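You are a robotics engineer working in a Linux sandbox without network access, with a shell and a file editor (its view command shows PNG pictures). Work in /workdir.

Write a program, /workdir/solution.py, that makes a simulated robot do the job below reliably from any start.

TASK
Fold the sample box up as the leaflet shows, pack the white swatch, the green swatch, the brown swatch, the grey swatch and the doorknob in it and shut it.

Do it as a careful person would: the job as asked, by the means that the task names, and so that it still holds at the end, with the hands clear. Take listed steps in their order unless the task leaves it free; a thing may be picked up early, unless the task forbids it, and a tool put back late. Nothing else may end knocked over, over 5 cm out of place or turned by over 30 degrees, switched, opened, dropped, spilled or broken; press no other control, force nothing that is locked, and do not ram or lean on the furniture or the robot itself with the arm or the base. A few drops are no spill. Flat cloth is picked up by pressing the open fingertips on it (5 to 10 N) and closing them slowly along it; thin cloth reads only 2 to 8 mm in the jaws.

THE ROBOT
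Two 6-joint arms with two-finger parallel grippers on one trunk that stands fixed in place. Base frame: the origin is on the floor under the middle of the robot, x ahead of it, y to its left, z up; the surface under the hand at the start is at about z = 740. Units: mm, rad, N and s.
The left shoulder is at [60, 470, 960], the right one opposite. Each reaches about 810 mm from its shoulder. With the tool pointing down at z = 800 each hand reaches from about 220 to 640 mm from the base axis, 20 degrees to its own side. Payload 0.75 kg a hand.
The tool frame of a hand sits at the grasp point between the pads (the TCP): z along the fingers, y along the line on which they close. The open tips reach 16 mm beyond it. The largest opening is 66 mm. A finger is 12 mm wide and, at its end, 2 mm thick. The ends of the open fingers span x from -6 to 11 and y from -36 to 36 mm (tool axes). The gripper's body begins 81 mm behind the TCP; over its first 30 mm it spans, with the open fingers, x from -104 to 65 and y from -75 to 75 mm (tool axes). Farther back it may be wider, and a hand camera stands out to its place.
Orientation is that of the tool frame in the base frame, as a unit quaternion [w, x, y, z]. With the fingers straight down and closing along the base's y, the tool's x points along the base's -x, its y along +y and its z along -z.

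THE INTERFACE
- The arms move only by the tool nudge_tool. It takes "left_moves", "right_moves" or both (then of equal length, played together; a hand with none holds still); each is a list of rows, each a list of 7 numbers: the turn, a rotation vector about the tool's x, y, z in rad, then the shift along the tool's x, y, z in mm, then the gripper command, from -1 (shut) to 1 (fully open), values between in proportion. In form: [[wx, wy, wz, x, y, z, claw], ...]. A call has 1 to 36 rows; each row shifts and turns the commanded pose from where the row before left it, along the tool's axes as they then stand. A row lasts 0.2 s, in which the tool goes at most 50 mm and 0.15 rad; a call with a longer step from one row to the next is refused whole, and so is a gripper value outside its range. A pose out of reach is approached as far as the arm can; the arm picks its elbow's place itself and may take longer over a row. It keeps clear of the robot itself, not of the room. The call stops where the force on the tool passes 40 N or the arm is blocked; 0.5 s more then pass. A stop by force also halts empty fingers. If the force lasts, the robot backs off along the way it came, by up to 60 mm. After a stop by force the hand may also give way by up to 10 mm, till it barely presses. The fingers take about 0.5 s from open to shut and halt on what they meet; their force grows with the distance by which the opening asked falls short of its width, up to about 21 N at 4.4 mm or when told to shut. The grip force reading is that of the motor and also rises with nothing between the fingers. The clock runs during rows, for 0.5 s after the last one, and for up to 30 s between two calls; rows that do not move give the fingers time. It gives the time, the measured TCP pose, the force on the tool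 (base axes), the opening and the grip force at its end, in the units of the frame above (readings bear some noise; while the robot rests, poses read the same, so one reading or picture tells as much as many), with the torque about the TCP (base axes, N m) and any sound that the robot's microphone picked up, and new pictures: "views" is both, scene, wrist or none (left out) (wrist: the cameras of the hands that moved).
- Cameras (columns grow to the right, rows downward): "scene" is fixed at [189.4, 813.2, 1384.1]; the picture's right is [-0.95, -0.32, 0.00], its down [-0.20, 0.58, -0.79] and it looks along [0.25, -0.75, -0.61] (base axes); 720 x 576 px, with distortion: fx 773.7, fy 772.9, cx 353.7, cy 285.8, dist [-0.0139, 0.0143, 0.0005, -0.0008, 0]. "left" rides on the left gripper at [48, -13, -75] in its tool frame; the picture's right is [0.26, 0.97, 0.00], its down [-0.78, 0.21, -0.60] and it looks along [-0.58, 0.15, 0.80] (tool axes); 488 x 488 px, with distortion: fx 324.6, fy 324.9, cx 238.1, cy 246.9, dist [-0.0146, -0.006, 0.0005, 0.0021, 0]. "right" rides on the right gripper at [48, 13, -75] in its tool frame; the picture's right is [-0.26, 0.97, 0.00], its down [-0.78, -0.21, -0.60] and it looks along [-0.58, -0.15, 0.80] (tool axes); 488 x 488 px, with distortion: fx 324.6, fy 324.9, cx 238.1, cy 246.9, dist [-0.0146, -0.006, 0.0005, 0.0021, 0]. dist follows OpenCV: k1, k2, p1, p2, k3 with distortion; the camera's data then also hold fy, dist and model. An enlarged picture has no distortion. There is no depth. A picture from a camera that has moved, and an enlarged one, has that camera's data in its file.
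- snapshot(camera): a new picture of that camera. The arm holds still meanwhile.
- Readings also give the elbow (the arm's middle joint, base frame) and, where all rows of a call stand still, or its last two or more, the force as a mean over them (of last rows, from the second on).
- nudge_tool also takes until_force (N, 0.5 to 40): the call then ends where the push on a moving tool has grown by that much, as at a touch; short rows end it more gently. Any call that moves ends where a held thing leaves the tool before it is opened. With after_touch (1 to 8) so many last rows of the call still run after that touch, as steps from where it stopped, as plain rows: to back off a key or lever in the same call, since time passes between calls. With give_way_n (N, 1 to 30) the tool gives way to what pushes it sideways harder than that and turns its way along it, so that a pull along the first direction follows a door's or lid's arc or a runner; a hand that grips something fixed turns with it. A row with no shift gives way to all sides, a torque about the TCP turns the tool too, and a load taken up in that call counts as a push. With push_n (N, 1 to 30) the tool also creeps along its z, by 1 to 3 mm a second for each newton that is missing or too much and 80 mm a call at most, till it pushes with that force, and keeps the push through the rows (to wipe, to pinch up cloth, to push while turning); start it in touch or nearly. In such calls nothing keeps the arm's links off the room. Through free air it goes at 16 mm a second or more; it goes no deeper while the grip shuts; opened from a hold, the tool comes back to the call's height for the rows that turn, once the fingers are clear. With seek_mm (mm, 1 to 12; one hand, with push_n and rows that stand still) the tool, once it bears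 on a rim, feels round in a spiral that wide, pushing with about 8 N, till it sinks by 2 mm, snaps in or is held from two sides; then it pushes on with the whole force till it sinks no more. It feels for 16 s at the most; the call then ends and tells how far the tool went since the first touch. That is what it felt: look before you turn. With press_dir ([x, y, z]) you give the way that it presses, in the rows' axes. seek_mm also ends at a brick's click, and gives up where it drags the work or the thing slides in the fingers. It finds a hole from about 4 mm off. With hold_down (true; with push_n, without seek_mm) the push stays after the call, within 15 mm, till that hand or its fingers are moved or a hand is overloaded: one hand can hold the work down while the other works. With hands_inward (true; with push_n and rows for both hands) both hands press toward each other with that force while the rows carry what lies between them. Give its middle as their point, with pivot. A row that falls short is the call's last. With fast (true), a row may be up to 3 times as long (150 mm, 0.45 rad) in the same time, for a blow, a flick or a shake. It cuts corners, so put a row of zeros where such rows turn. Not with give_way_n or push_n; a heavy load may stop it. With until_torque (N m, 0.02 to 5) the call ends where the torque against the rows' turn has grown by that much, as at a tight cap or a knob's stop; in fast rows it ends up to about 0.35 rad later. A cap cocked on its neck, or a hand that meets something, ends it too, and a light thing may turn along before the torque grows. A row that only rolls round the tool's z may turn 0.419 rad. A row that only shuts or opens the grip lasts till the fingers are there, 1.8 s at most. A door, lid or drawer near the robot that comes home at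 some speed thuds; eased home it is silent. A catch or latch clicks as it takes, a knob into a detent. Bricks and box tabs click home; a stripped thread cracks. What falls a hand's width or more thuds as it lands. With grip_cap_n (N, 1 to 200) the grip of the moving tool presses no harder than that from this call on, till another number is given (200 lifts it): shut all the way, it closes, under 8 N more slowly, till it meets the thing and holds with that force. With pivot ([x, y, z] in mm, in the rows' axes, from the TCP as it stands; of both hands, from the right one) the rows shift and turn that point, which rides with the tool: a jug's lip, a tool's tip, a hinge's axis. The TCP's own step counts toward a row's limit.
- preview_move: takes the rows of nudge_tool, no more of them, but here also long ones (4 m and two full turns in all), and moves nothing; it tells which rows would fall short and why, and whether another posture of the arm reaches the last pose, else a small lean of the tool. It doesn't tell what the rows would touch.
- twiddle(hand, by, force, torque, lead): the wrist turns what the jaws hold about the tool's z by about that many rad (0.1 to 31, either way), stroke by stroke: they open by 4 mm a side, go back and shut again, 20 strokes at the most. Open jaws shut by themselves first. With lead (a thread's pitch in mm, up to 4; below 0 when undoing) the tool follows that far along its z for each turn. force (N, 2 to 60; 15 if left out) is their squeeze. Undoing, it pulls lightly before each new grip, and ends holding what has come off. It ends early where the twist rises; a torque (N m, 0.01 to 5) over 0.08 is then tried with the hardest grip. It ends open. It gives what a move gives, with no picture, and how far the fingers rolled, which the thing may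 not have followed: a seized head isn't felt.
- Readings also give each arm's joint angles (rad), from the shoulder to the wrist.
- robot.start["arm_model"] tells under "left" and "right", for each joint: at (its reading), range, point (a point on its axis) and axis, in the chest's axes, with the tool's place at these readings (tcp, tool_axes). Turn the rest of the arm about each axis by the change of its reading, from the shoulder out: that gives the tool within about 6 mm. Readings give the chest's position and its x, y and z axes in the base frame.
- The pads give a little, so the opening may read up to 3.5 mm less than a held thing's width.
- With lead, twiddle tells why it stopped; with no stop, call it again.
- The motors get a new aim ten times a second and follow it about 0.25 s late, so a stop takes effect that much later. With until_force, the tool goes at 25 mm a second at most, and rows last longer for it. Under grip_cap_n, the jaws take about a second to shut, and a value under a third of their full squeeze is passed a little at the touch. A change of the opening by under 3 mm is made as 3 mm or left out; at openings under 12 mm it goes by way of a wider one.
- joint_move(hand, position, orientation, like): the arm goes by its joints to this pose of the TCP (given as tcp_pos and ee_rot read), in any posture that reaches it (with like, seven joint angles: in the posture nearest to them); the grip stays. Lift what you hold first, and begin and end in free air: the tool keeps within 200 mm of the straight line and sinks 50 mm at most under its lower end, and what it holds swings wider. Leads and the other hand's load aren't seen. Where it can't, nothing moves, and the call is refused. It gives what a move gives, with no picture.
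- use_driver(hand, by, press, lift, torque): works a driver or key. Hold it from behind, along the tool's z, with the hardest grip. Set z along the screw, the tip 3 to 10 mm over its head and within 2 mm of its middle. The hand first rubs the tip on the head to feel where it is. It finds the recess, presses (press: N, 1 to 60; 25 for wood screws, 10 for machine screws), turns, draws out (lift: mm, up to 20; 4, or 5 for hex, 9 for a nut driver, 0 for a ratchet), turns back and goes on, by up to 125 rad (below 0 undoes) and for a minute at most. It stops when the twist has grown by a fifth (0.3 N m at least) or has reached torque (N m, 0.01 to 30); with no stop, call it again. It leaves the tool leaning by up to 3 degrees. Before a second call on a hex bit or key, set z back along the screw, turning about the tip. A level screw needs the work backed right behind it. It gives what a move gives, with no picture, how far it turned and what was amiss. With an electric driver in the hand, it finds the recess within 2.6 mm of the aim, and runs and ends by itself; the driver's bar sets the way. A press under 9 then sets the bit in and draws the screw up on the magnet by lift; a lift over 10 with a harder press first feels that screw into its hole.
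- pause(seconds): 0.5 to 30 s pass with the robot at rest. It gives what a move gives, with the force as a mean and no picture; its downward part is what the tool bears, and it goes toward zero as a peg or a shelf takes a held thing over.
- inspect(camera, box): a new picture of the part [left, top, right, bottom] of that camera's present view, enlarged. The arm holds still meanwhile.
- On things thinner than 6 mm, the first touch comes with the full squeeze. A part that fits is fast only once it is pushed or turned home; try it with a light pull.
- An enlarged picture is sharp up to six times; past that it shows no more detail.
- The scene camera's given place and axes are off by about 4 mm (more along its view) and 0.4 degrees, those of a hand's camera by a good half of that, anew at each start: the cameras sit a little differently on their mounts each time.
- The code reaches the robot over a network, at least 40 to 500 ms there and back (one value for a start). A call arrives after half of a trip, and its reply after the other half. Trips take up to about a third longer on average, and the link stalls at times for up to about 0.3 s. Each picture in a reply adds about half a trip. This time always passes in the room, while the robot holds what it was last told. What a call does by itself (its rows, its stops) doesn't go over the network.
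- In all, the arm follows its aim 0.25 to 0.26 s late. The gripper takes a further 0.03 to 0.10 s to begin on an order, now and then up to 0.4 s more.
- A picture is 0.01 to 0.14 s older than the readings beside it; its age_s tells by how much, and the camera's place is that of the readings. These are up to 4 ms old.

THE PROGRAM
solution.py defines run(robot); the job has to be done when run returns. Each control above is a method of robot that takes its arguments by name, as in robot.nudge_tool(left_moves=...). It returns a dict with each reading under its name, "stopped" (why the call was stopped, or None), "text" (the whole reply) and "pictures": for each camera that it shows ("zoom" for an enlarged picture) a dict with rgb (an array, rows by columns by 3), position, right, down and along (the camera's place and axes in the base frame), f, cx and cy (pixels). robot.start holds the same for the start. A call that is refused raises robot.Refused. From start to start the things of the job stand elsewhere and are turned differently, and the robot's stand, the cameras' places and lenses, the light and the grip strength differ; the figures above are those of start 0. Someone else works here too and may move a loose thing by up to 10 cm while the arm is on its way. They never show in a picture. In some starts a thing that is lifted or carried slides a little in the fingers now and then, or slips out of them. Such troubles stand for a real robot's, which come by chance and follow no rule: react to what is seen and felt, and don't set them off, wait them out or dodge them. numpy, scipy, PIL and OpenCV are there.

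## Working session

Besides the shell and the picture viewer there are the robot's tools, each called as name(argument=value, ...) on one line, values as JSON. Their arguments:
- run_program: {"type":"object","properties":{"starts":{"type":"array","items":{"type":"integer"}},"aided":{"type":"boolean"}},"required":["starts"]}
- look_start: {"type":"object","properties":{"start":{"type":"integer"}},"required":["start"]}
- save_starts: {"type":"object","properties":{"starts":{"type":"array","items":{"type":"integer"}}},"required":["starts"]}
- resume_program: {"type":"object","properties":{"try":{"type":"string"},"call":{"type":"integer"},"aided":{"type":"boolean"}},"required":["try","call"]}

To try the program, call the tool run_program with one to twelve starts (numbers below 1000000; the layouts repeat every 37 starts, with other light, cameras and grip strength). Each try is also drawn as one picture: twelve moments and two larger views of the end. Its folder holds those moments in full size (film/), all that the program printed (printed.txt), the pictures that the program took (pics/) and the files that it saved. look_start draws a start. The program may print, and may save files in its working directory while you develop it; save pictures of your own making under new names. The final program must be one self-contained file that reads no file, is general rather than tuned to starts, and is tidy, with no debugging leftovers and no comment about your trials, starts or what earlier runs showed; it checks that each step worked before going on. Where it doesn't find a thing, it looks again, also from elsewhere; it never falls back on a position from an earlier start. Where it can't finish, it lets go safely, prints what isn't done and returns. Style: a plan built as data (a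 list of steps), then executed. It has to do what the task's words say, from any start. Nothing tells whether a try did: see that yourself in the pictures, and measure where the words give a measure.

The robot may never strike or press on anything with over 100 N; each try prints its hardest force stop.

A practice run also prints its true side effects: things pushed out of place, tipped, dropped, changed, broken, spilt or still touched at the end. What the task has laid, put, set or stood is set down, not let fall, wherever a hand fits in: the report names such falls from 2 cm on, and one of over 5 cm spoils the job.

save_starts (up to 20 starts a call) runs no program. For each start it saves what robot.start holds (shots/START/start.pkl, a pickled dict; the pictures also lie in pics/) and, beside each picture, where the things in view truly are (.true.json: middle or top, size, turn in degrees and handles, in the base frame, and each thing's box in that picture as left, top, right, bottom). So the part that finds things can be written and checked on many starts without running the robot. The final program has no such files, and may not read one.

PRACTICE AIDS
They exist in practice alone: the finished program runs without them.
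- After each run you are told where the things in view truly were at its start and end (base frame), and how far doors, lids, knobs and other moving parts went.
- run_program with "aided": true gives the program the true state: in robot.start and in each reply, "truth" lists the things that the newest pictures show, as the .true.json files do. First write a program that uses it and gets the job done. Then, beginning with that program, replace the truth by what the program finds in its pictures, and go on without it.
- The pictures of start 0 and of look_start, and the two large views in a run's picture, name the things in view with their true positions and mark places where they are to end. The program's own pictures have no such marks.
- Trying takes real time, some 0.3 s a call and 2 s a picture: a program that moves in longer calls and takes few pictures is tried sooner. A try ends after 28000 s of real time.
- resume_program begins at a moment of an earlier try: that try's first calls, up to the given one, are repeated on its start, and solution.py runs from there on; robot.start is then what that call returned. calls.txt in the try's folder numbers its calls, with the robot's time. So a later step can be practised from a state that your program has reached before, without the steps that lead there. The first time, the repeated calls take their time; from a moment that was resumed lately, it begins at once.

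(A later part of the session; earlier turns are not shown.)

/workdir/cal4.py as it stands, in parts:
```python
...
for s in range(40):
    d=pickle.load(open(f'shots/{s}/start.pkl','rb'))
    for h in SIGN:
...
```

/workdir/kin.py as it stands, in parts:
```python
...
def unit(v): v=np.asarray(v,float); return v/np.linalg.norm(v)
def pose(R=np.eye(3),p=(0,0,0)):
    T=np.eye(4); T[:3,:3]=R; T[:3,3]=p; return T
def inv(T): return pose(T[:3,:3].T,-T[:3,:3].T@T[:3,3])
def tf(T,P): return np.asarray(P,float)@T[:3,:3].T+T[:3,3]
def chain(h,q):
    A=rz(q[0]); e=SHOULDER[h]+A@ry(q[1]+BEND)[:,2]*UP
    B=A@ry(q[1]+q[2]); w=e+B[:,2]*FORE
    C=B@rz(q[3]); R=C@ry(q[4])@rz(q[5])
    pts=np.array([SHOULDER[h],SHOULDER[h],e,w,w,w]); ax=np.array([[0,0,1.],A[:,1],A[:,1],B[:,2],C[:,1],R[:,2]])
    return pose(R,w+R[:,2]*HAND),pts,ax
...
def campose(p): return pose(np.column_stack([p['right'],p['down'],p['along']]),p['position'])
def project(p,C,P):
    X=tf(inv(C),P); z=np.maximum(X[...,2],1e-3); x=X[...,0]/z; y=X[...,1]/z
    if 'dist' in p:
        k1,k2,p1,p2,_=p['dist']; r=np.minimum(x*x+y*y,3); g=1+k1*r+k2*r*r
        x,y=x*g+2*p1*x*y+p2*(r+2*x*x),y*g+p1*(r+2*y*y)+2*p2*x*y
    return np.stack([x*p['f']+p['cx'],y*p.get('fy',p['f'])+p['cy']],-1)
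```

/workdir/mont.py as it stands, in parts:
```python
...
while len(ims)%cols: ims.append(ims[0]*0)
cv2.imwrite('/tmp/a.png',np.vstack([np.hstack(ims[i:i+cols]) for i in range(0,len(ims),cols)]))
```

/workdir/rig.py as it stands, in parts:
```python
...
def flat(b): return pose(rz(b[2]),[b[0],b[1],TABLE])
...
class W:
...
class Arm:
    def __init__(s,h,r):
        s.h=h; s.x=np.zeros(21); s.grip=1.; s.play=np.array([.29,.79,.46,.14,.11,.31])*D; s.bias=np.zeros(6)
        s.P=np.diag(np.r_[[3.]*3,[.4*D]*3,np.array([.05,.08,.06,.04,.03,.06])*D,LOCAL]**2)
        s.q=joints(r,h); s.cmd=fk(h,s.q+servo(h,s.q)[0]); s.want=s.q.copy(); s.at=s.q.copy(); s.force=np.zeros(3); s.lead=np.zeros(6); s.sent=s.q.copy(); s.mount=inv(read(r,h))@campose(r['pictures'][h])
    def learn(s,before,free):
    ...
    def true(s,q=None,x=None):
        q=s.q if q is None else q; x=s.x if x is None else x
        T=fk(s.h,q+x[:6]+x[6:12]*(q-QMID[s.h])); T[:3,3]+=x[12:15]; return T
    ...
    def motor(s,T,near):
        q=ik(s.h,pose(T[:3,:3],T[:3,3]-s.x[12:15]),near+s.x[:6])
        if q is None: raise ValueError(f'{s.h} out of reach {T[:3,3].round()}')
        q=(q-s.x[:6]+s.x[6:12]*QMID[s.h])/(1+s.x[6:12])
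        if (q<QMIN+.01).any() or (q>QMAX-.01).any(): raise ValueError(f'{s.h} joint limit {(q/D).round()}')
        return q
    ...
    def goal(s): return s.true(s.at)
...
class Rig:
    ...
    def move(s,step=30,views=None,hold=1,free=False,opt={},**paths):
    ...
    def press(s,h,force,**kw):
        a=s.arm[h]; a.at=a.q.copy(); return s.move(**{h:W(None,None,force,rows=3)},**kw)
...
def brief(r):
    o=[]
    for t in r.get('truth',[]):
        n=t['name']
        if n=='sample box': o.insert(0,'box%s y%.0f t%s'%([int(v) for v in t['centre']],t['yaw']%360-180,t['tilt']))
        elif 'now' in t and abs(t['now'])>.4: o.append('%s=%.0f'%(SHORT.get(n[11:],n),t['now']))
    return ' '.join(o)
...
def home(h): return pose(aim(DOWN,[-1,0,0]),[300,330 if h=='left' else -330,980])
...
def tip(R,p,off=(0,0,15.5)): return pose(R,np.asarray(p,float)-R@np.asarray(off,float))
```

run_program(starts=[0], aided=true)

```text
start 0: the program crashed; ended at 59 s after 23 calls; force stops 0; side effects: sample box is still touched; sample box right side is still touched; picture: runs/014_start0/film.png
truly, at the start (base frame, mm): sample box middle [403.0, 48.0, 741.0], turned 162.0 degrees; white swatch middle [587.0, 275.0, 749.0], turned 50.0 degrees; sample box inside top [402.0, 47.0, 743.0], turned 162.0 degrees; green swatch middle [374.0, 354.0, 749.0], turned -99.0 degrees; brown swatch middle [550.0, 411.0, 749.0], turned 48.0 degrees; grey swatch middle [320.0, -428.0, 749.0], turned -66.0 degrees; doorknob middle [465.0, -490.0, 751.0], turned -36.0 degrees; sample box back wall middle [367.0, -63.0, 741.0], turned to -0.0 degrees (shut 90.0, open 0.0); sample box right front ear middle [313.0, 200.0, 741.0], turned to -0.0 degrees (shut 90.0,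 open 0.0); sample box lid middle [333.0, -170.0, 741.0], turned to 0.0 degrees (shut 90.0, open 0.0); sample box right side middle [277.0, 89.0, 741.0], turned to 0.0 degrees (shut 90.0, open 0.0); sample box right back ear middle [241.0, -23.0, 741.0], turned to 0.0 degrees (shut 90.0, open 0.0); sample box right lid wing middle [216.0, -136.0, 741.0], turned to 0.0 degrees (shut 90.0, open 0.0); sample box front wall middle [439.0, 160.0, 741.0], turned to -0.0 degrees (shut 90.0, open 0.0); sample box wall top middle [447.0, 187.0, 741.0], turned to -0.0 degrees (shut 90.0, open 0.0); sample box inner wall middle [456.0, 214.0, 741.0], turned to -0.0 degrees (shut 90.0, open 0.0)
truly, at the end (base frame, mm): sample box middle [403.0, 48.0, 741.0], turned 163.0 degrees; white swatch middle [587.0, 275.0, 749.0], turned 50.0 degrees; green swatch middle [374.0, 354.0, 749.0], turned -99.0 degrees; brown swatch middle [550.0, 411.0, 749.0], turned 48.0 degrees; grey swatch middle [320.0, -428.0, 749.0], turned -66.0 degrees; doorknob middle [465.0, -490.0, 751.0], turned -36.0 degrees; sample box right side middle [287.0, 85.0, 762.0], turned to 53.8 degrees (shut 90.0, open 0.0); sample box right front ear middle [322.0, 197.0, 762.0], turned to 0.0 degrees (shut 90.0, open 0.0); sample box right back ear middle [252.0, -27.0, 762.0], turned to 0.0 degrees (shut 90.0, open 0.0); sample box front wall middle [438.0, 160.0, 742.0], turned to 0.0 degrees (shut 90.0, open 0.0); sample box wall top middle [447.0, 188.0, 742.0], turned to -0.0 degrees (shut 90.0, open 0.0); sample box back wall middle [368.0, -64.0, 742.0], turned to 0.0 degrees (shut 90.0, open 0.0); sample box inner wall middle [455.0, 215.0, 742.0], turned to -0.0 degrees (shut 90.0, open 0.0); sample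 box left side middle [529.0, 9.0, 742.0], turned to -0.0 degrees (shut 90.0, open 0.0); sample box lid flap middle [303.0, -273.0, 742.0], turned to -0.0 degrees (shut 90.0, open 0.0); sample box left front ear middle [564.0, 121.0, 742.0], turned to 0.0 degrees (shut 90.0, open 0.0)
truly, parts that move: sample box back wall turns from 90 (shut) to 0 (open) degrees: -0 at the start, -0 to -0 on the way, 0 at the end; sample box right front ear turns from 90 (shut) to 0 (open) degrees: -0 at the start, -0 to -0 on the way, 0 at the end; sample box lid turns from 90 (shut) to 0 (open) degrees: 0 at the start, 0 to 0 on the way, 0 at the end; sample box right side turns from 90 (shut) to 0 (open) degrees: 0 at the start, 0 to 53.8 on the way, 53.8 at the end; sample box right back ear turns from 90 (shut) to 0 (open) degrees: 0 at the start, 0 to 0 on the way, 0 at the end; sample box right lid wing turns from 90 (shut) to 0 (open) degrees: 0 at the start, 0 to 0 on the way, 0 at the end; sample box front wall turns from 90 (shut) to 0 (open) degrees: -0 at the start, -0 to -0 on the way, 0 at the end; sample box wall top turns from 90 (shut) to 0 (open) degrees: -0 at the start, -0 to -0 on the way, -0 at the end
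left [-0.1  0.1  0.5  0.1 -1.2 -0.8] [2.1 1.4 2.2] [0.3 0.8 0.5 0.1 0.1 0.3]
right [-0.2 -0.8  1.   1.9 -2.   1.4] [-0.2  1.9  1.1] [0.3 0.8 0.5 0.1 0.1 0.3]
cost 41.7
down in [-98.   20.9   1.4] out [-164.    21.    -1.6] w 66.0 0.3 [-1.  1.  4.] box[403, 48, 741] y-18 t0
press in [-98.4  21.    1.1] out [-163.9   21.1   -1.7] w 65.5 0.0 [ 2. -3. 23.] box[403, 48, 741] y-18 t0
shut in [-99.4  20.7   1. ] out [-159.2   21.2   -1.3] w 59.8 10.5 [-7.  4. 22.] box[402, 49, 741] y-18 t0
10 in [-99.6  21.    0.8] out [-158.6   21.4    6.9] w 59.3 9.8 [-10.   6.  21.] box[402, 49, 741] y-18 t0 nS=10
20 in [-99.8  21.1   1. ] out [-156.6   21.4   15.6] w 58.7 10.5 [-10.   6.  21.] box[402, 49, 741] y-18 t0 nS=20
25 in [-99.8  21.2   0.8] out [-154.9   21.4   19.4] w 58.2 9.7 [-12.   8.  22.] box[402, 48, 741] y-18 t0 nS=25
30 in [-99.9  20.9   0.7] out [-153.    21.1   23.4] w 57.7 8.6 [-12.   8.  23.] box[403, 48, 741] y-18 t0 nS=30
35 in [-99.9  21.    0.8] out [-150.6   21.2   27.4] w 57.3 9.2 [-12.   7.  23.] box[403, 48, 741] y-18 t0 nS=36
45 in [-101.1   21.     1.2] out [-144.9   21.2   33.6] w 54.5 8.9 [-14.   8.  25.] box[403, 48, 741] y-17 t0 nS=45
55 in [-102.7   20.5    1.1] out [-139.    20.5   38.6] w 52.2 8.2 [-16.  10.  26.] box[403, 48, 741] y-17 t0 nS=54
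Traceback (most recent call last):
  File "solution.py", line 21, in run
    g.move(left=W(P(np.arctan2(E[1],-E[0]),np.linalg.norm(E),2.5),-1,f),step=4,views='wrist'); rep(th)
    ~~~~~~^^^^^^^^^^^^^^^^^^^^^^^^^^^^^^^^^^^^^^^^^^^^^^^^^^^^^^^^^^^^^^^^^^^^^^^^^^^^^^^^^^^
  File "/workdir/rig.py", line 80, in move
    for w in seq[h]+seq[h][-1:]*hold: q=a.motor(w.T,q); rows[h].append((q,w.grip,w.force))
                                        ~~~~~~~^^^^^^^
  File "/workdir/rig.py", line 44, in motor
    if (q<QMIN+.01).any() or (q>QMAX-.01).any(): raise ValueError(f'{s.h} joint limit {(q/D).round()}')
                                                 ^^^^^^^^^^^^^^^^^^^^^^^^^^^^^^^^^^^^^^^^^^^^^^^^^^^^^^
ValueError: left joint limit [-46.  70.  40. -25. 117.  62.]
```

```bash
cd /workdir
cat > top.py <<'EOF'
import pickle,sys,json
from vis import *
ims=[]
for s in map(int,sys.argv[1:]):
    st=pickle.load(open(f'shots/{s}/start.pkl','rb'))
    X,Y=np.meshgrid(np.arange(900,50,-3.),np.arange(650,-650,-3.),indexing='ij'); P=np.stack([X,Y,X*0+740],-1)
    out=np.zeros(X.shape+(3,),'u1')
    for n in ['right','left','scene']:
        p=st['pictures'][n]; C=campose(p); xy=project(p,C,P); ok=(tf(inv(C),P)[...,2]>10)&(xy[...,0]>0)&(xy[...,1]>0)&(xy[...,0]<p['rgb'].shape[1]-1)&(xy[...,1]<p['rgb'].shape[0]-1)
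        im=cv2.remap(np.ascontiguousarray(p['rgb']),xy[...,0].astype('f4'),xy[...,1].astype('f4'),cv2.INTER_LINEAR); out[ok]=im[ok]
    out=(255*(out[...,::-1]/255.)**.7).astype('u1').copy()
    for x in (200,400,600): cv2.line(out,(0,(900-x)//3),(8,(900-x)//3),(0,255,255))
    cv2.drawMarker(out,(650//3,500//3),(0,0,255),0,8); cv2.putText(out,str(s),(3,14),0,.5,(0,255,255),1); ims.append(out)
while len(ims)%4: ims.append(ims[0]*0)
cv2.imwrite('/tmp/a.png',np.vstack([np.hstack(ims[i:i+4]) for i in range(0,len(ims),4)]))
EOF
python3 top.py 0 1 2 3 4 5 6 7 8 9 10 11 12 13 14 15; python3 - <<'EOF'
import json,glob,numpy as np
import sys; sys.path.insert(0,'/workdir')
from rig import *
for s in range(37):
    T={}
    for f in glob.glob(f'/workdir/shots/{s}/pics/*.true.json'):
        j=json.load(open(f)); j=j if isinstance(j,list) else j.get('things',j)
        for t in j: T[t['name']]=t
    if 'sample box' not in T: print(s,'?'); continue
    b=T['sample box']; B=flat([*b['centre'][:2],(b['yaw']%360-180)*D])
    print(s,[int(v) for v in b['centre'][:2]],int(b['yaw']%360-180),*[n[:2]+str(tf(inv(B),T[n]['centre'])[:2].astype(int).tolist()).replace(' ','') for n in ['white swatch','green swatch','brown swatch','grey swatch','doorknob'] if n in T])
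EOF
```

```text
0 [403, 48] -18 wh[104,272] gr[-122,282] br[27,390] gr[68,-478] do[225,-492]
1 [373, 27] 9 wh[-29,262] gr[124,374] br[216,253] gr[-137,-416] do[166,-358]
2 [413, 85] 7 wh[-51,264] gr[50,300] br[259,193] gr[-146,-514] do[-108,-410]
3 [416, -13] -7 wh[-47,406] gr[-170,296] br[177,242] gr[122,-516] do[-54,-409]
4 [484, 71] -23 wh[-249,147] gr[-187,269] br[-82,327] gr[85,-440] do[278,-395]
5 [357, 118] 2 wh[-18,400] gr[-7,288] br[181,238] gr[0,-499] do[-72,-588]
6 [460, 70] -5 wh[-115,306] gr[97,296] br[121,402] gr[168,-390] do[280,-314]
7 [375, 135] -2 wh[-69,283] gr[115,283] br[218,244] gr[0,-455] do[30,-544]
8 [357, 136] -4 wh[-134,341] gr[34,288] br[211,359] gr[201,-463] do[-43,-416]
9 [418, 69] 2 wh[-78,320] gr[24,279] br[185,225] gr[125,-419] do[-98,-467]
10 [416, 82] -28 wh[-271,258] gr[-235,88] br[-89,310] gr[375,-352] do[85,-466]
11 [347, 74] 23 wh[70,294] gr[294,340] br[251,254] gr[-148,-374] do[-265,-371]
12 [489, 51] -19 wh[-130,271] gr[-253,349] br[-50,365] gr[307,-343] do[67,-453]
13 [411, 78] -6 wh[177,240] gr[-14,361] br[244,407] gr[166,-378]
14 [403, 16] -17 wh[-84,252] gr[-184,366] br[84,335] gr[398,-364] do[225,-352]
15 [388, 27] 29 wh[328,256] gr[240,184] br[238,397] gr[-243,-327] do[-101,-424]
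16 [425, -66] -9 wh[-84,383] gr[50,408] br[18,303] gr[-2,-482] do[114,-506]
17 [458, -19] 1 wh[-32,410] gr[183,272] br[169,464] gr[-144,-426] do[-176,-336]
18 [405, 181] 4 wh[-94,358] gr[89,345] br[-51,263] gr[-144,-536] do[-49,-450]
19 [392, 41] 2 wh[-81,385] gr[120,251] br[28,341] gr[178,-398] do[36,-420]
20 [467, 37] -23 wh[-205,203] gr[97,280] br[-64,377] gr[273,-385] do[101,-391]
21 [441, 108] -22 wh[-257,203] gr[-130,254] br[-30,297] gr[209,-496] do[67,-469]
22 [458, 121] 1 wh[-121,395] gr[-24,257] br[65,428] gr[209,-403] do[-122,-408]
23 [464, 55] -8 wh[-181,219] gr[-150,351] br[-33,332] gr[64,-428] do[108,-537]
24 [409, 106] 0 wh[-49,261] gr[148,394] br[161,280] gr[62,-436] do[-130,-417]
25 [428, 89] -3 wh[-123,290] gr[45,361] br[184,319] gr[-90,-525] do[-13,-419]
26 [470, 2] -3 wh[-90,405] gr[50,315] br[182,321] gr[122,-520] do[181,-390]
27 [382, 25] -37 wh[-247,166] gr[-301,272] br[-65,309] gr[218,-328] do[234,-407]
28 [411, 44] -11 wh[-34,315] gr[194,264] br[-192,358] gr[142,-510] do[88,-408]
29 [411, 111] 14 wh[158,279] gr[-12,290] br[297,179] gr[39,-466] do[-129,-468]
30 [448, -37] 20 wh[51,396] gr[169,235] br[306,263] gr[-148,-372] do[-244,-350]
31 [395, 64] 3 wh[103,421] gr[48,303] br[256,294] gr[252,-394] do[-61,-443]
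32 [395, 26] -17 wh[-70,305] gr[124,245] br[148,417] gr[118,-453] do[253,-269]
33 [388, 37] 9 wh[332,282] gr[226,295] br[75,263] gr[-141,-442] do[-158,-314]
34 [457, 18] -3 wh[-135,236] gr[18,388] br[187,269] gr[174,-381] do[-68,-457]
35 [390, 63] 21 wh[108,306] gr[282,310] br[284,68] gr[-149,-442] do[-204,-370]
36 [423, -11] 1 wh[-6,442] gr[165,252] br[154,359] gr[-80,-448] do[58,-423]
```

View /tmp/a.png

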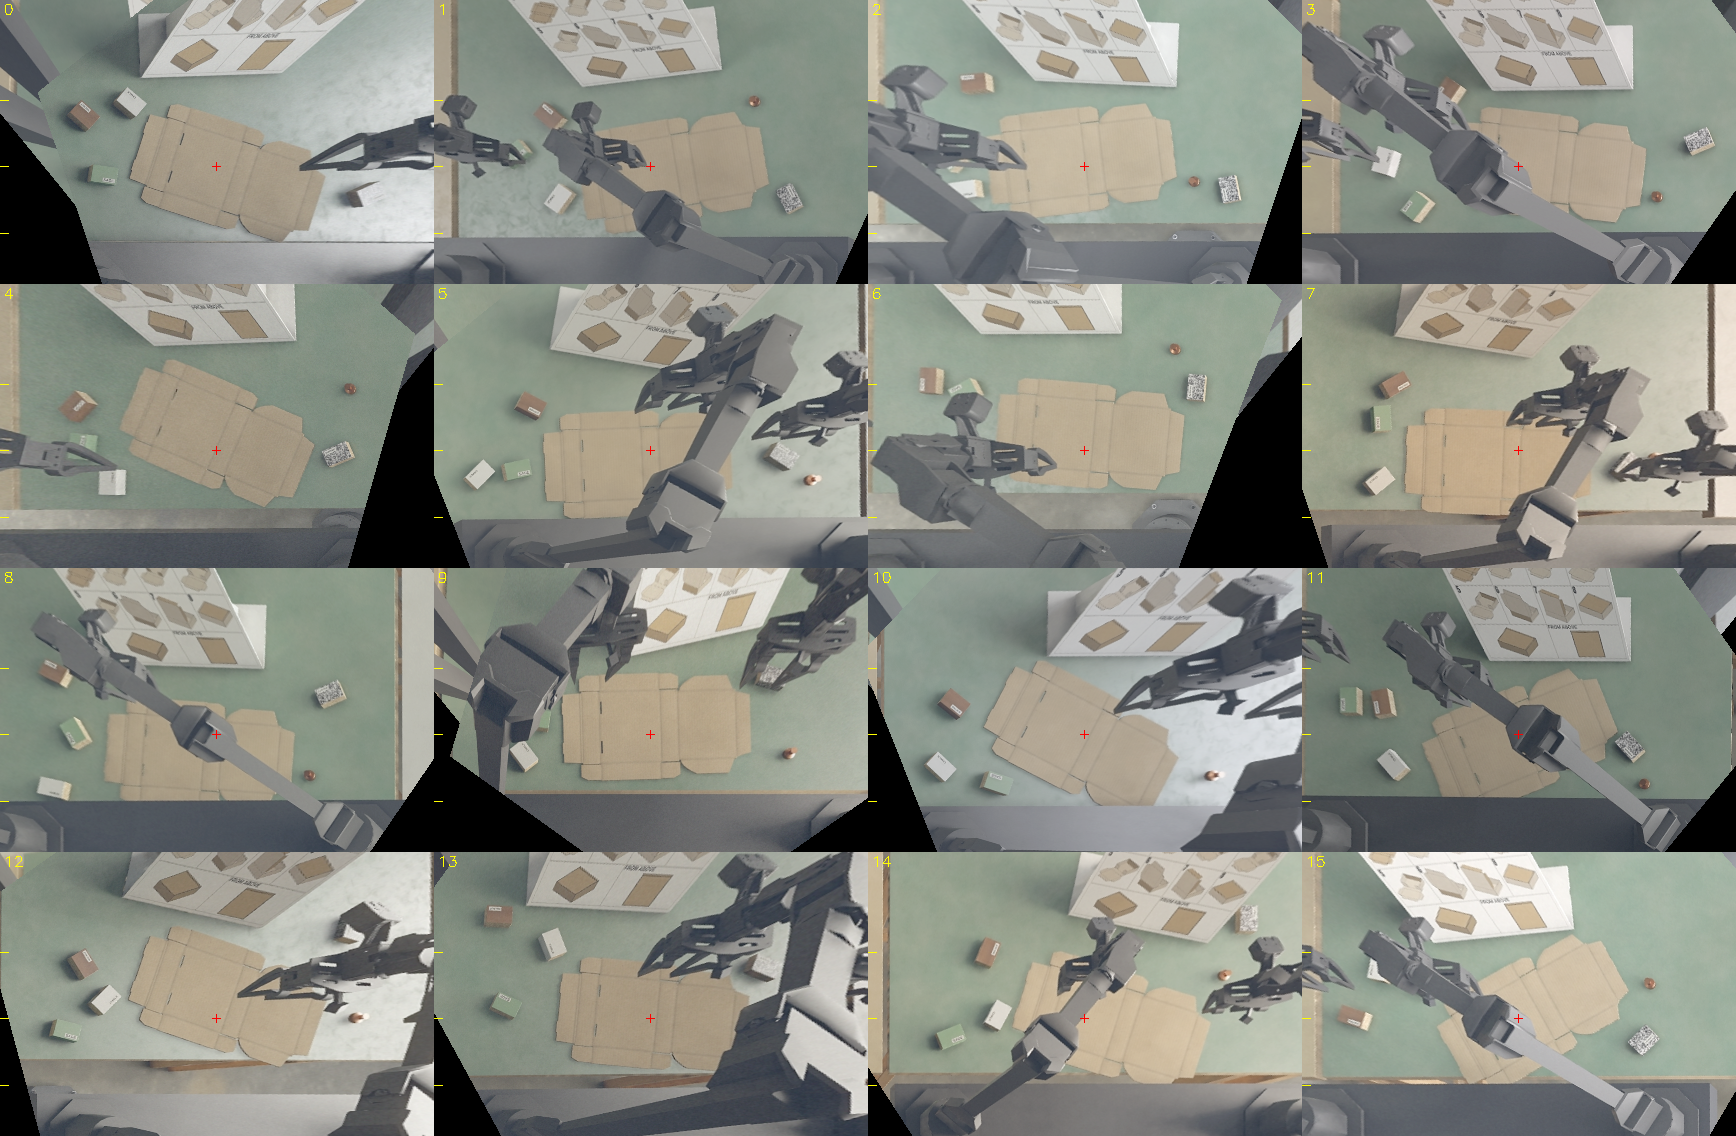

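```bash
cd /workdir && cat > plat.py <<'EOF'
import pickle
from vis import *
for s in [0,1,2,3,4,5,6,8,9,10,11,12,13,14,15]:
    p=pickle.load(open(f'shots/{s}/start.pkl','rb'))['pictures']['scene']; C=campose(p)
    X,Y=np.meshgrid(np.arange(320,40,-1.),np.arange(250,-250,-3.),indexing='ij'); P=np.stack([X,Y,X*0+740],-1)
    xy=project(p,C,P); im=cv2.remap(np.ascontiguousarray(p['rgb']),xy[...,0].astype('f4'),xy[...,1].astype('f4'),cv2.INTER_LINEAR).astype(float)
    g=np.median(np.abs(im[2:]-im[:-2]).sum(-1),1); k=[i for i in range(3,len(g)-3) if g[i]==g[i-3:i+4].max() and g[i]>12]
    print(s,np.round(p['position']),[(int(X[i+1,0]),int(g[i])) for i in k])
EOF
python3 plat.py; python3 -c "
import cv2,numpy as np
a=[cv2.imread(f'/workdir/shots/{s}/pics/000_scene.png') for s in (11,6)]
cv2.imwrite('/tmp/a.png',(255*(np.hstack(a)/255.)**.7).astype('u1'))"
```

```text
0 [ 189.  813. 1384.] [(180, 48), (173, 88)]
1 [  -5. -967. 2249.] [(190, 48)]
2 [ 193. -704. 1534.] [(232, 55), (178, 42)]
3 [-145. -935. 1810.] [(204, 86)]
4 [ 289. -766. 1405.] [(228, 19), (168, 74), (155, 25)]
5 [ -16.  996. 1810.] []
6 [ 302. -574. 1574.] [(275, 45), (166, 66)]
8 [ -326. -1012.  2143.] [(204, 108)]
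9 [-164.  436. 1602.] [(235, 16), (234, 16), (223, 75)]
10 [ 132.  829. 1449.] [(188, 29), (187, 29), (50, 20)]
11 [-163. -672. 1936.] [(212, 63)]
12 [ 174. 1116. 1612.] [(279, 109), (275, 72), (175, 40)]
13 [  93.  818. 1490.] [(236, 57), (230, 19), (194, 39)]
14 [-145.  903. 2274.] [(207, 37)]
15 [ -241. -1028.  2078.] [(207, 98)]
```

View /tmp/a.png

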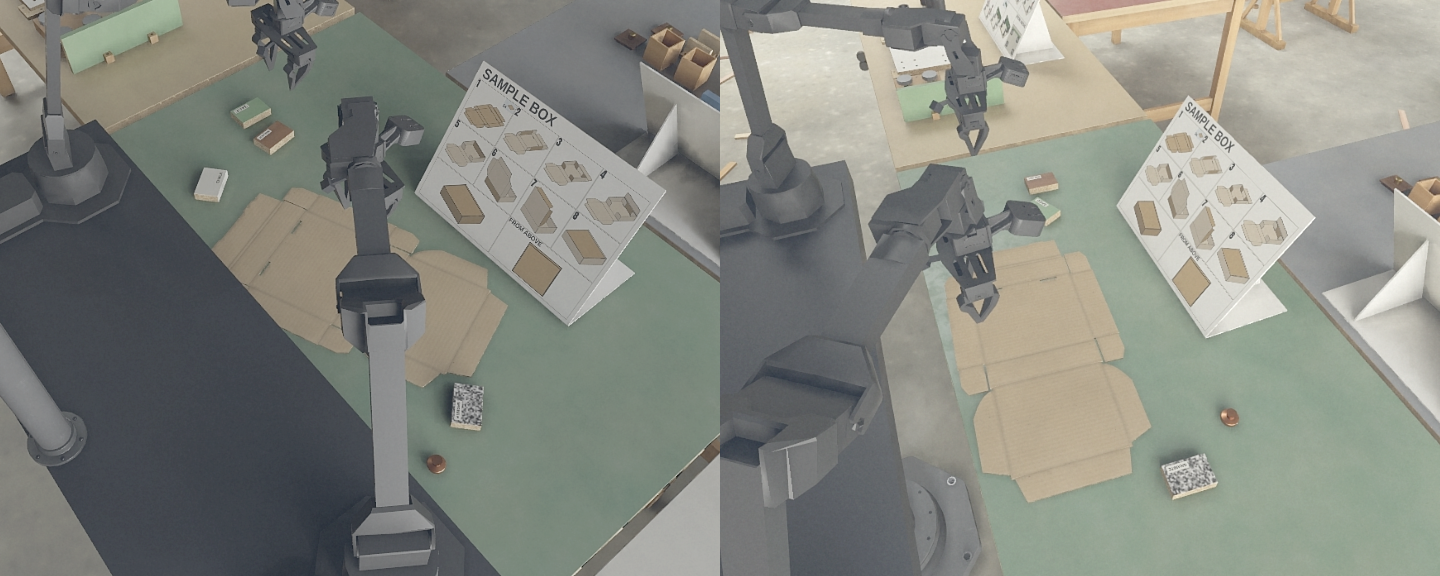

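```bash
cd /workdir && ls runs/014_start0/pics | head -20 | tr '\n' ' ' && cat runs/014_start0/pics/004_left.json | head -c 900 && python3 - <<'EOF'
import cv2,numpy as np,json
from vis import *
out=[]
for n,sg in (('005_left',1),('012_right',-1)):
    im=cv2.imread(f'runs/014_start0/pics/{n}.png'); k=3
    im=cv2.resize((255*(im/255.)**.6).astype('u1'),None,fx=k,fy=k,interpolation=cv2.INTER_CUBIC)[60*k:488*k]
    out.append(cv2.resize(im,None,fx=.6,fy=.6,interpolation=cv2.INTER_AREA))
cv2.imwrite('/tmp/a.png',np.hstack(out))
EOF
```

```text
000_left.json 000_left.png 000_right.json 000_right.png 000_scene.json 000_scene.png 002_left.json 002_left.png 004_left.json 004_left.png 005_left.json 005_left.png 007_left.json 007_left.png 010_right.json 010_right.png 011_right.json 011_right.png 012_right.json 012_right.png {"position": [249.5, 160.2, 992.7], "right": [-0.0515, 0.9878, -0.1471], "down": [0.728, 0.1379, 0.6716], "along": [0.6837, -0.0725, -0.7261], "f": 324.6, "cx": 238.1, "cy": 246.9, "fy": 324.9, "dist": [-0.0146, -0.006, 0.0005, 0.0021, 0], "model": "radial", "age_s": 0.108}
```

View /tmp/a.png

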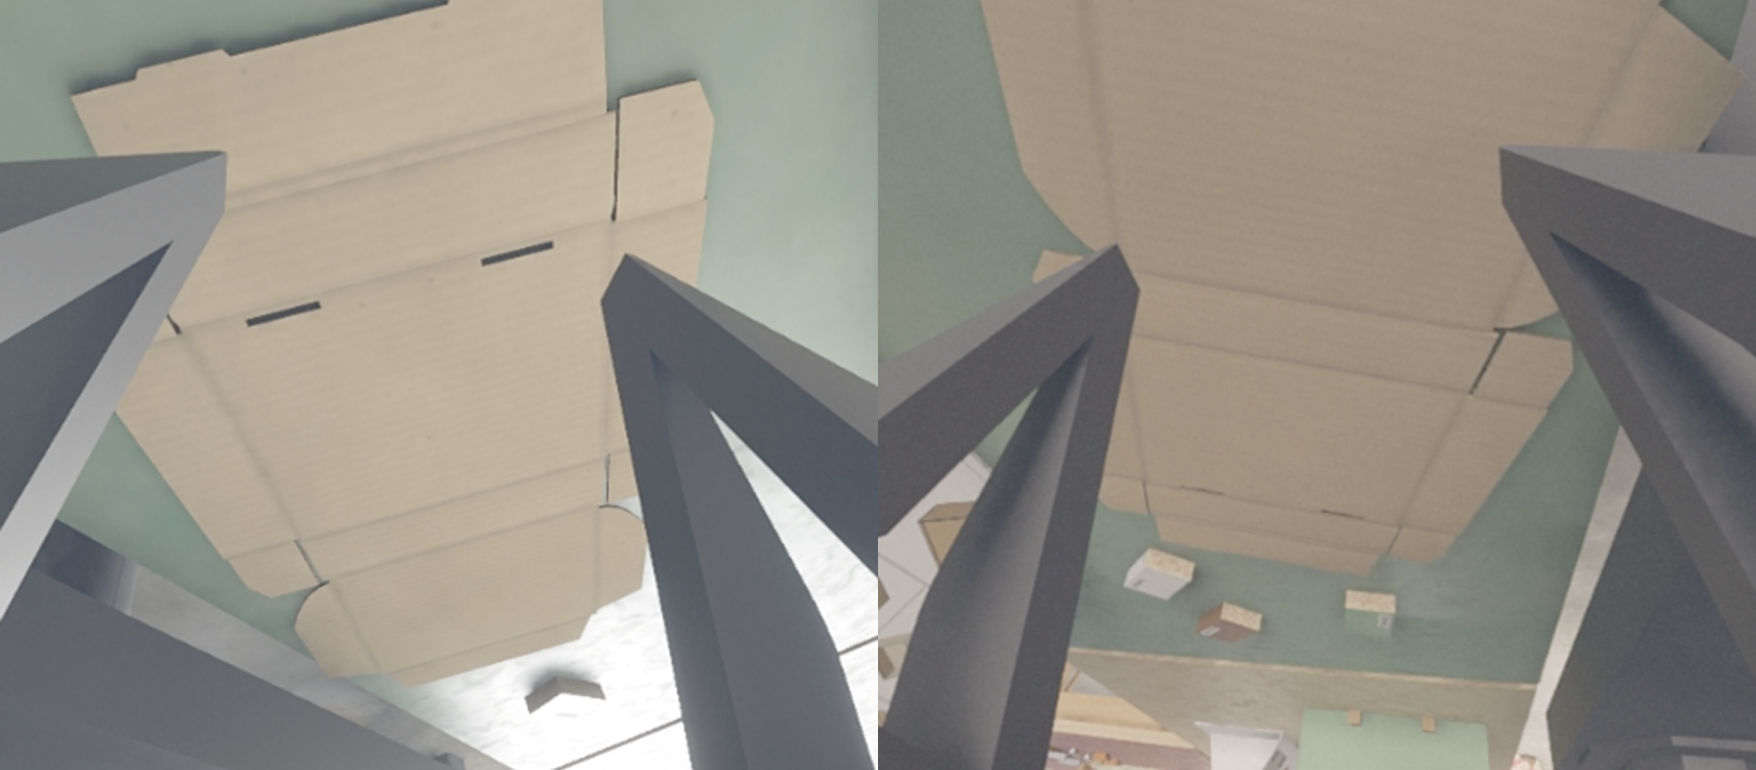

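```bash
cd /workdir && cat > boxm.py <<'EOF'
from rig import *
def _m(poly,su,sv=1): return np.array(poly,float)*[su,sv]
def _sym(half): h=np.array(half,float); return np.vstack([h,h[::-1]*[-1,1]])
# name: parent, outward direction, hinge offset along it, outline in the flat blank
PANELS={'floor':(None,None,0,_sym([(106.5,91.5),(106.5,-91.5)])),
 'front':('floor',(0,1),91.5,_sym([(107.5,142.7),(107.5,91.5)])),
 'top':('front',(0,1),142.7,_sym([(103.8,149.5),(103.8,142.7)])),
 'inner':('top',(0,1),149.5,_sym([(42,199.6),(44,202.7),(74,202.7),(76,199.6),(100.8,199.6),(103.5,149.5)])),
 'back':('floor',(0,-1),91.5,_sym([(107.5,-91.5),(107.5,-142.6)])),
 'lid':('back',(0,-1),142.6,_sym([(102,-142.6),(102,-315.3)])),
 'tuck':('lid',(0,-1),315.3,_sym([(96,-315.3),(85,-358)]))}
for n,su in (('near',-1),('far',1)):
    PANELS[n+' side']=('floor',(su,0),106.5,_m([(106.5,88.2),(157.5,88.2),(157.5,-88.2),(106.5,-88.2)],su))
    PANELS[n+' front ear']=(n+' side',(0,1),88.2,_m([(109.7,88.2),(109.7,149.3),(145.6,149.3),(155.5,129.5),(155.5,88.2)],su))
    PANELS[n+' back ear']=(n+' side',(0,-1),88.2,_m([(109.7,-88.2),(109.7,-147),(146,-147),(155.5,-127),(155.5,-88.2)],su))
    PANELS[n+' wing']=('lid',(su,0),102,_m([(102,-147),(110,-149.5),(122.7,-158.3),(135.3,-176.2),(144.5,-195),(144.5,-293),(102,-308)],su))
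def hinge(n):
    """x along the crease, y out along the flat flap, z the inner face's normal"""
    _,d,o,_=PANELS[n]; y=np.array([*d,0.]); return pose(np.column_stack([np.cross(y,[0,0,1]),y,[0,0,1]]),y*o+[0,0,1.5])
HINGE={n:hinge(n) for n in PANELS if n!='floor'}
def frames(B,ang):
    F={'floor':B}
    for n,H in HINGE.items(): F[n]=F[PANELS[n][0]]@H@pose(rx(ang.get(n,0)*D))@inv(H)
    return F
TRUE={'right side':'near side','left side':'far side','right front ear':'near front ear','left front ear':'far front ear','right back ear':'near back ear','left back ear':'far back ear','front wall':'front','wall top':'top','inner wall':'inner','back wall':'back','lid':'lid','right lid wing':'near wing','left lid wing':'far wing','lid flap':'tuck'}
def truth(tr):
    T={t['name']:t for t in tr}; b=T['sample box']; a=(b['yaw']%360-180)*D; c=np.array(b['centre'][:2],float); ang={}; best=60
    for k,n in TRUE.items():
        t=T.get('sample box '+k)
        if t:
            ang[n]=t['now']; d=np.array(t['centre'][:2])-c
            if n in('front','top','inner','back','lid','tuck') and np.hypot(*d)>best:
                best=np.hypot(*d); e=(np.arctan2(d[1],d[0])-np.pi/2-a+np.pi/2)%np.pi-np.pi/2; a2=a+np.clip(e,-.5*D,.5*D)
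    return np.array([*c,a2 if best>60 else a]),ang
def balls(h,T,q,w=66):
    L=[(x,s*(w/2+y),z,r) for s in(-1,1) for x,y,z,r in[(0,2,11,5),(0,6,-3,8),(-1,11,-20,13),(-3,15,-42,19),(-4,14,-62,20)]]
    L+=[(0,y,-87,22) for y in(-55,-20,20,55)]+[(0,0,-120,36),(0,0,-160,36),(0,0,-200,42),(54,-13*SIGN[h][0]*-1,-85,16),(30,0,-100,15),(-60,0,-115,28),(-95,0,-117,28)]
    L=np.array(L,float); p=chain(h,q)[1]
    arm=[np.r_[p[3]+(p[2]-p[3])*t,r] for t,r in((.2,48),(.4,48),(.6,35),(.8,35),(1,45))]
    return np.vstack([np.c_[tf(T,L[:,:3]),L[:,3]],arm])
def gap(A,B): return (np.linalg.norm(A[:,None,:3]-B[None,:,:3],axis=2)-A[:,None,3]-B[None,:,3]).min()
def room(A,easel=600):
    x,z,r=A[:,0],A[:,2],A[:,3]; big=r>10
    return min((np.hypot(np.maximum(x-180,0),np.maximum(z-833,0))-r).min(),(z-TABLE-r)[big].min()+8,(easel+(z-TABLE)*.3-x-r).min()+15)
EOF
cat > dev.py <<'EOF'
from boxm import *
import pickle,itertools
np.set_printoptions(precision=1,suppress=True,linewidth=200)
OTHER={'left':'right','right':'left'}
def up(T,d): return pose(T[:3,:3],T[:3,3]+[0,0,d])
class Job(Rig):
    def __init__(s,robot):
        super().__init__(robot); s.ang={}; s.calls=0; s.claim={h:None for h in SIGN}
    def take(s,r):
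        s.calls+=1
        snd=[l for l in r['text'].split('\n') if 'sound' in l.lower()]
        if snd: print('   SOUND',snd[0][:80])
        return super().take(r)
    @property
    def B(s): return flat(s.boxes[-1])
    def sync(s):
        b,a=truth(s.r['truth']); s.boxes[-1]=b; s.ang.update(a)
    def rep(s,n,h=None,off=(0,0,15.5)):
        x='' if h is None else '%s w%.0f f%s '%(tf(inv(s.B)@s.arm[h].true(),off).round(),s.r[h+'_width'],np.round(np.array(s.r[h+'_ft_force'])@s.B[:3,:3]).astype(int))
        print(n,x+brief(s.r))
    def solve_path(s,h,Ts):
        a=s.arm[h]; qs=[]; q=None
        try:
            for T in Ts: q=a.motor(T,np.array([0,0,0,0,1.,0])+(ik(h,T) if ik(h,T) is not None else 0) if q is None else q); qs.append(q)
        except ValueError: return None
        qs=np.array(qs)
        return None if len(qs)>1 and np.abs(np.diff(qs,axis=0)).max()>2 else qs
    def best(s,h,cands,avoid=None,w=66):
        """cands: (cost, poses, payload); picks the one that reaches with most margin and room"""
        out=[]
        for cost,Ts,pay in cands:
            qs=s.solve_path(h,Ts)
            if qs is None: continue
            m=min((qs-QMIN).min(),(QMAX-qs).min(),np.abs(qs[:,4]).min()-.15,qs[:,2].min()-.3)/D
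            A=np.vstack([balls(h,T,q,w) for T,q in zip(Ts,qs)]); c=room(A); o=60 if avoid is None else gap(A,avoid)
            out.append((cost+max(0,15-m)*.6+max(0,20-c)*1.+max(0,40-o)*.5,(round(m),round(c),round(o)),A,pay))
        if not out: raise RuntimeError(h+' cannot reach')
        b=min(out,key=lambda t:t[0]); return b
    def travel(s,grip=None,views=None,**goals):
        paths={}
        for h,T in goals.items():
            a=s.arm[h]; q0=a.at; q1=s.solve_path(h,[T])[0]; n=max(2,int(np.abs(q1-q0).max()/.25)+1); z=min(a.goal()[2,3],T[2,3]); P=[]
            for t in np.arange(1,n+1)/n:
                X=a.true(q0+(q1-q0)*t); X[2,3]=max(X[2,3],z); P.append(W(X,grip))
            paths[h]=P
        return s.move(step=40,free=True,views=views,**paths)
    def park(s,*hs): s.travel(**{h:home(h) for h in hs})
    def land(s,h,T,force,**kw):
        s.move(free=True,**{h:up(T,14)}); s.move(step=4,**{h:up(T,-1.5)}); return s.press(h,[0,0,-force],**kw)
    def leave(s,h,d=90,grip=None,**kw):
        a=s.arm[h]; a.at=a.q.copy(); T=a.true(); return s.move(**{h:[W(T,None,rows=2),W(up(T,8),grip,step=5),up(T,d)]},**kw)
    def holds(s,h,spots):
        C=[]
        for k,p in enumerate(spots):
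            p=tf(s.B,[*p,3]); rad=np.arctan2(*(p-SHOULDER[h])[1::-1])
            for t,da,roll in itertools.product((10,20,30,40),(-40,0,40),(0,90,-90,150,-150)):
                R=rz(rad+da*D)@ry(np.pi-t*D)@rz(roll*D); low=np.abs(R[2,:2])@[5.5,2]; T=tip(R,p+[0,0,low])
                C.append((k*.3+t*.08+abs(roll)*.005,[up(T,70),T],T))
        return C
    def hold(s,h,spots,avoid,force=20):
        c,m,A,T=s.best(h,s.holds(h,spots),avoid,0); print('hold',h,m,tf(inv(s.B)@T,[0,0,15.5]))
        s.travel(grip=-1,**{h:up(T,70)}); s.land(h,T,force); s.claim[h]=A; s.rep('held',h)
    def drag(s,b):
        P={}; A=None
        for h,v in(('left',80),('right',-220)):
            C=[]
            for c,Ts,T in s.holds(h,[(0,v)]):
                T2=pose(T[:3,:3],T[:3,3]+tf(flat(b),[0,v,0])-tf(s.B,[0,v,0])); C.append((c,Ts+[T2],(T,v)))
            _,m,A,P[h]=s.best(h,C,A,0)
        s.travel(grip=-1,**{h:up(T,70) for h,(T,v) in P.items()})
        s.move(free=True,**{h:up(T,14) for h,(T,v) in P.items()}); s.move(step=4,**{h:up(T,-1.5) for h,(T,v) in P.items()})
        for h in P: s.arm[h].at=s.arm[h].q.copy()
        path={}
        for h,(T,v) in P.items():
            T=s.arm[h].true(); at=lambda t:tf(flat(s.boxes[-1]*(1-t)+b*t),[0,v,0]); path[h]=[W(T,None,[0,0,-9],rows=2)]
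            for t in np.arange(1,7)/6: path[h].append(W(pose(T[:3,:3],T[:3,3]+at(t)-at(0)),None,3*unit(at(t)-at(t-.1)+1e-6)+[0,0,-9]))
        s.move(step=10,**path)
        for h in P: s.arm[h].at=s.arm[h].q.copy()
        s.move(**{h:[W(s.arm[h].true(),rows=2),W(up(s.arm[h].true(),8),step=5),up(s.arm[h].true(),90)] for h in P},views='scene'); s.sync(); s.rep('dragged')
    def crease(s,n): return frames(s.B,s.ang)[PANELS[n][0]]@HINGE[n]
    def jaws(s,H,alpha,beta,sx,p,off):
        """tool pose in the crease's frame: rolled by alpha, leaning by beta; the point off (y: outward) of the tips lies at p"""
        R=rx(alpha*D)@ry(beta*D)@np.diag([sx,-sx,-1.]); return H@tip(R,p,[5.5*sx*np.sign(beta),-sx*off,15.5])
    def squeeze(s,h,n,r,spots,upto=48):
        def path(x,beta,sx):
            H=s.crease(n); d=59.5-r; P=[s.jaws(H,-2.6,beta,sx,[x,-d,1.5],-33),s.jaws(H,-2.6,beta,sx,[x,-d,1],-30)]
            for th in np.linspace(0,upto,7)[1:]:
                E=rx(th*D)@[0,r,-1.5]+[0,d,-1.5]; P.append(s.jaws(H,np.arctan2(E[2],E[1])/D,beta,sx,[x,-d,1],-np.linalg.norm(E)/2))
            return [up(P[0],80)]+P
        _,m,A,k=s.best(h,[(i*.3+abs(beta)*.15,path(x,beta,sx),(x,beta,sx)) for i,x in enumerate(spots) for beta in(0,10,-10,20,-20) for sx in(1,-1)])
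        print('squeeze',n,m,k); P=path(*k); s.travel(grip=1,views='wrist',**{h:P[0]}); s.sync(); P=path(*k); f=[0,0,-20]
        s.land(h,P[1],20); s.rep('on',h)
        s.move(hold=5,opt=dict(grip_cap_n=11),**{h:W(P[2],-1,f,rows=2)}); s.rep('shut',h)
        s.move(step=6,**{h:[W(T,-1,f) for T in P[3:]]}); s.rep('up',h)
        s.move(hold=2,opt=dict(grip_cap_n=200),**{h:W(None,1,f,rows=2)}); a=s.arm[h]; a.at=a.q.copy()
        s.move(views='wrist',**{h:[W(a.true(),rows=2),W(up(a.true(),25),step=8),P[0]]}); s.sync(); s.rep('set')
    def pushes(s,n,r,spots,th0,upto,tilts=(0,-15)):
        C=[]; H=s.crease(n)
        for (i,x),beta,sx,al in itertools.product(enumerate(spots),(0,10,-10,20,-20,30,-30),(1,-1),tilts):
            P=[]
            for k,th in enumerate([th0,th0]+list(np.linspace(th0,upto,8)[1:])):
                E=rx(th*D)@[0,r,-1.5]; lap=min(16,E[2]-4); dz=np.array([0,np.tan((al-5)*D),-1])*lap; p=E+dz
                out=rx(th*D)@[0,0,-1]; p=p+[0,max(0,1.5-p@out)/out[1],0]+[x,7 if k==0 else -1.5,0]
                P.append(s.jaws(H,al,beta,sx,p,33))
            C.append((i*.3+abs(beta)*.12,[up(P[0],70)]+P,[up(P[0],70)]+P))
        return C
    def push(s,h,P,n):
        s.travel(grip=1,**{h:P[0]}); s.move(free=True,**{h:P[1]}); s.move(step=5,views='wrist',**{h:P[2:]}); s.rep('pushed',h)
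        H=s.crease(n); T=pose(P[-1][:3,:3],P[-1][:3,3]+H[:3,1]*25)
        s.move(step=10,views='wrist',**{h:[T,W(up(T,70),step=30)]}); s.sync(); s.rep('set')
def play(robot,steps,resume=None):
    if resume:
        g=pickle.load(open(resume,'rb')); g.robot=robot; g.r=robot.start; first=g.step
    else: g=Job(robot); first=0
    for i in range(first,len(steps)):
        steps[i](g); g.step=i+1; rb,r=g.robot,g.r; g.robot=g.r=None
        pickle.dump(g,open(f'st{i+1}.pkl','wb')); g.robot,g.r=rb,r; print(f'== step {i+1} done, call {g.calls}')
EOF
cat > solution.py <<'EOF'
import sys; sys.path.insert(0,'/workdir')
from dev import *
def sides(g):
    C=g.pushes('near side',51,[40,60,20],g.ang['near side'],105); _,m,A1,P1=g.best('left',C); print(m)
    C=g.pushes('far side',51,[-60,-40],g.ang['far side'],105); _,m,A2,P2=g.best('left',C); print(m)
    g.park('left'); g.hold('right',[(0,-120),(0,-160),(0,-200)],np.vstack([A1,A2])); g.sync()
    g.push('left',P1,'near side'); g.push('left',P2,'far side')
    g.move(left=home('left'),hold=25,views='both'); g.rep('wait')
def run(robot):
    play(robot,[calibrate,lambda g:g.drag(np.array([410,50,0.])),lambda g:(g.park('right'),g.squeeze('left','near side',51,[20,40,60,0])),lambda g:g.squeeze('left','far side',51,[-40,-60,-20]),sides])
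EOF
python3 -c "
from boxm import *
print(HINGE['near side'].round(), HINGE['far side'].round())"
```

```text
[[   0.   -1.    0. -106.]
 [   1.    0.    0.    0.]
 [  -0.    0.    1.    2.]
 [   0.    0.    0.    1.]] [[  0.   1.   0. 106.]
 [ -1.   0.   0.   0.]
 [  0.   0.   1.   2.]
 [  0.   0.   0.   1.]]
```

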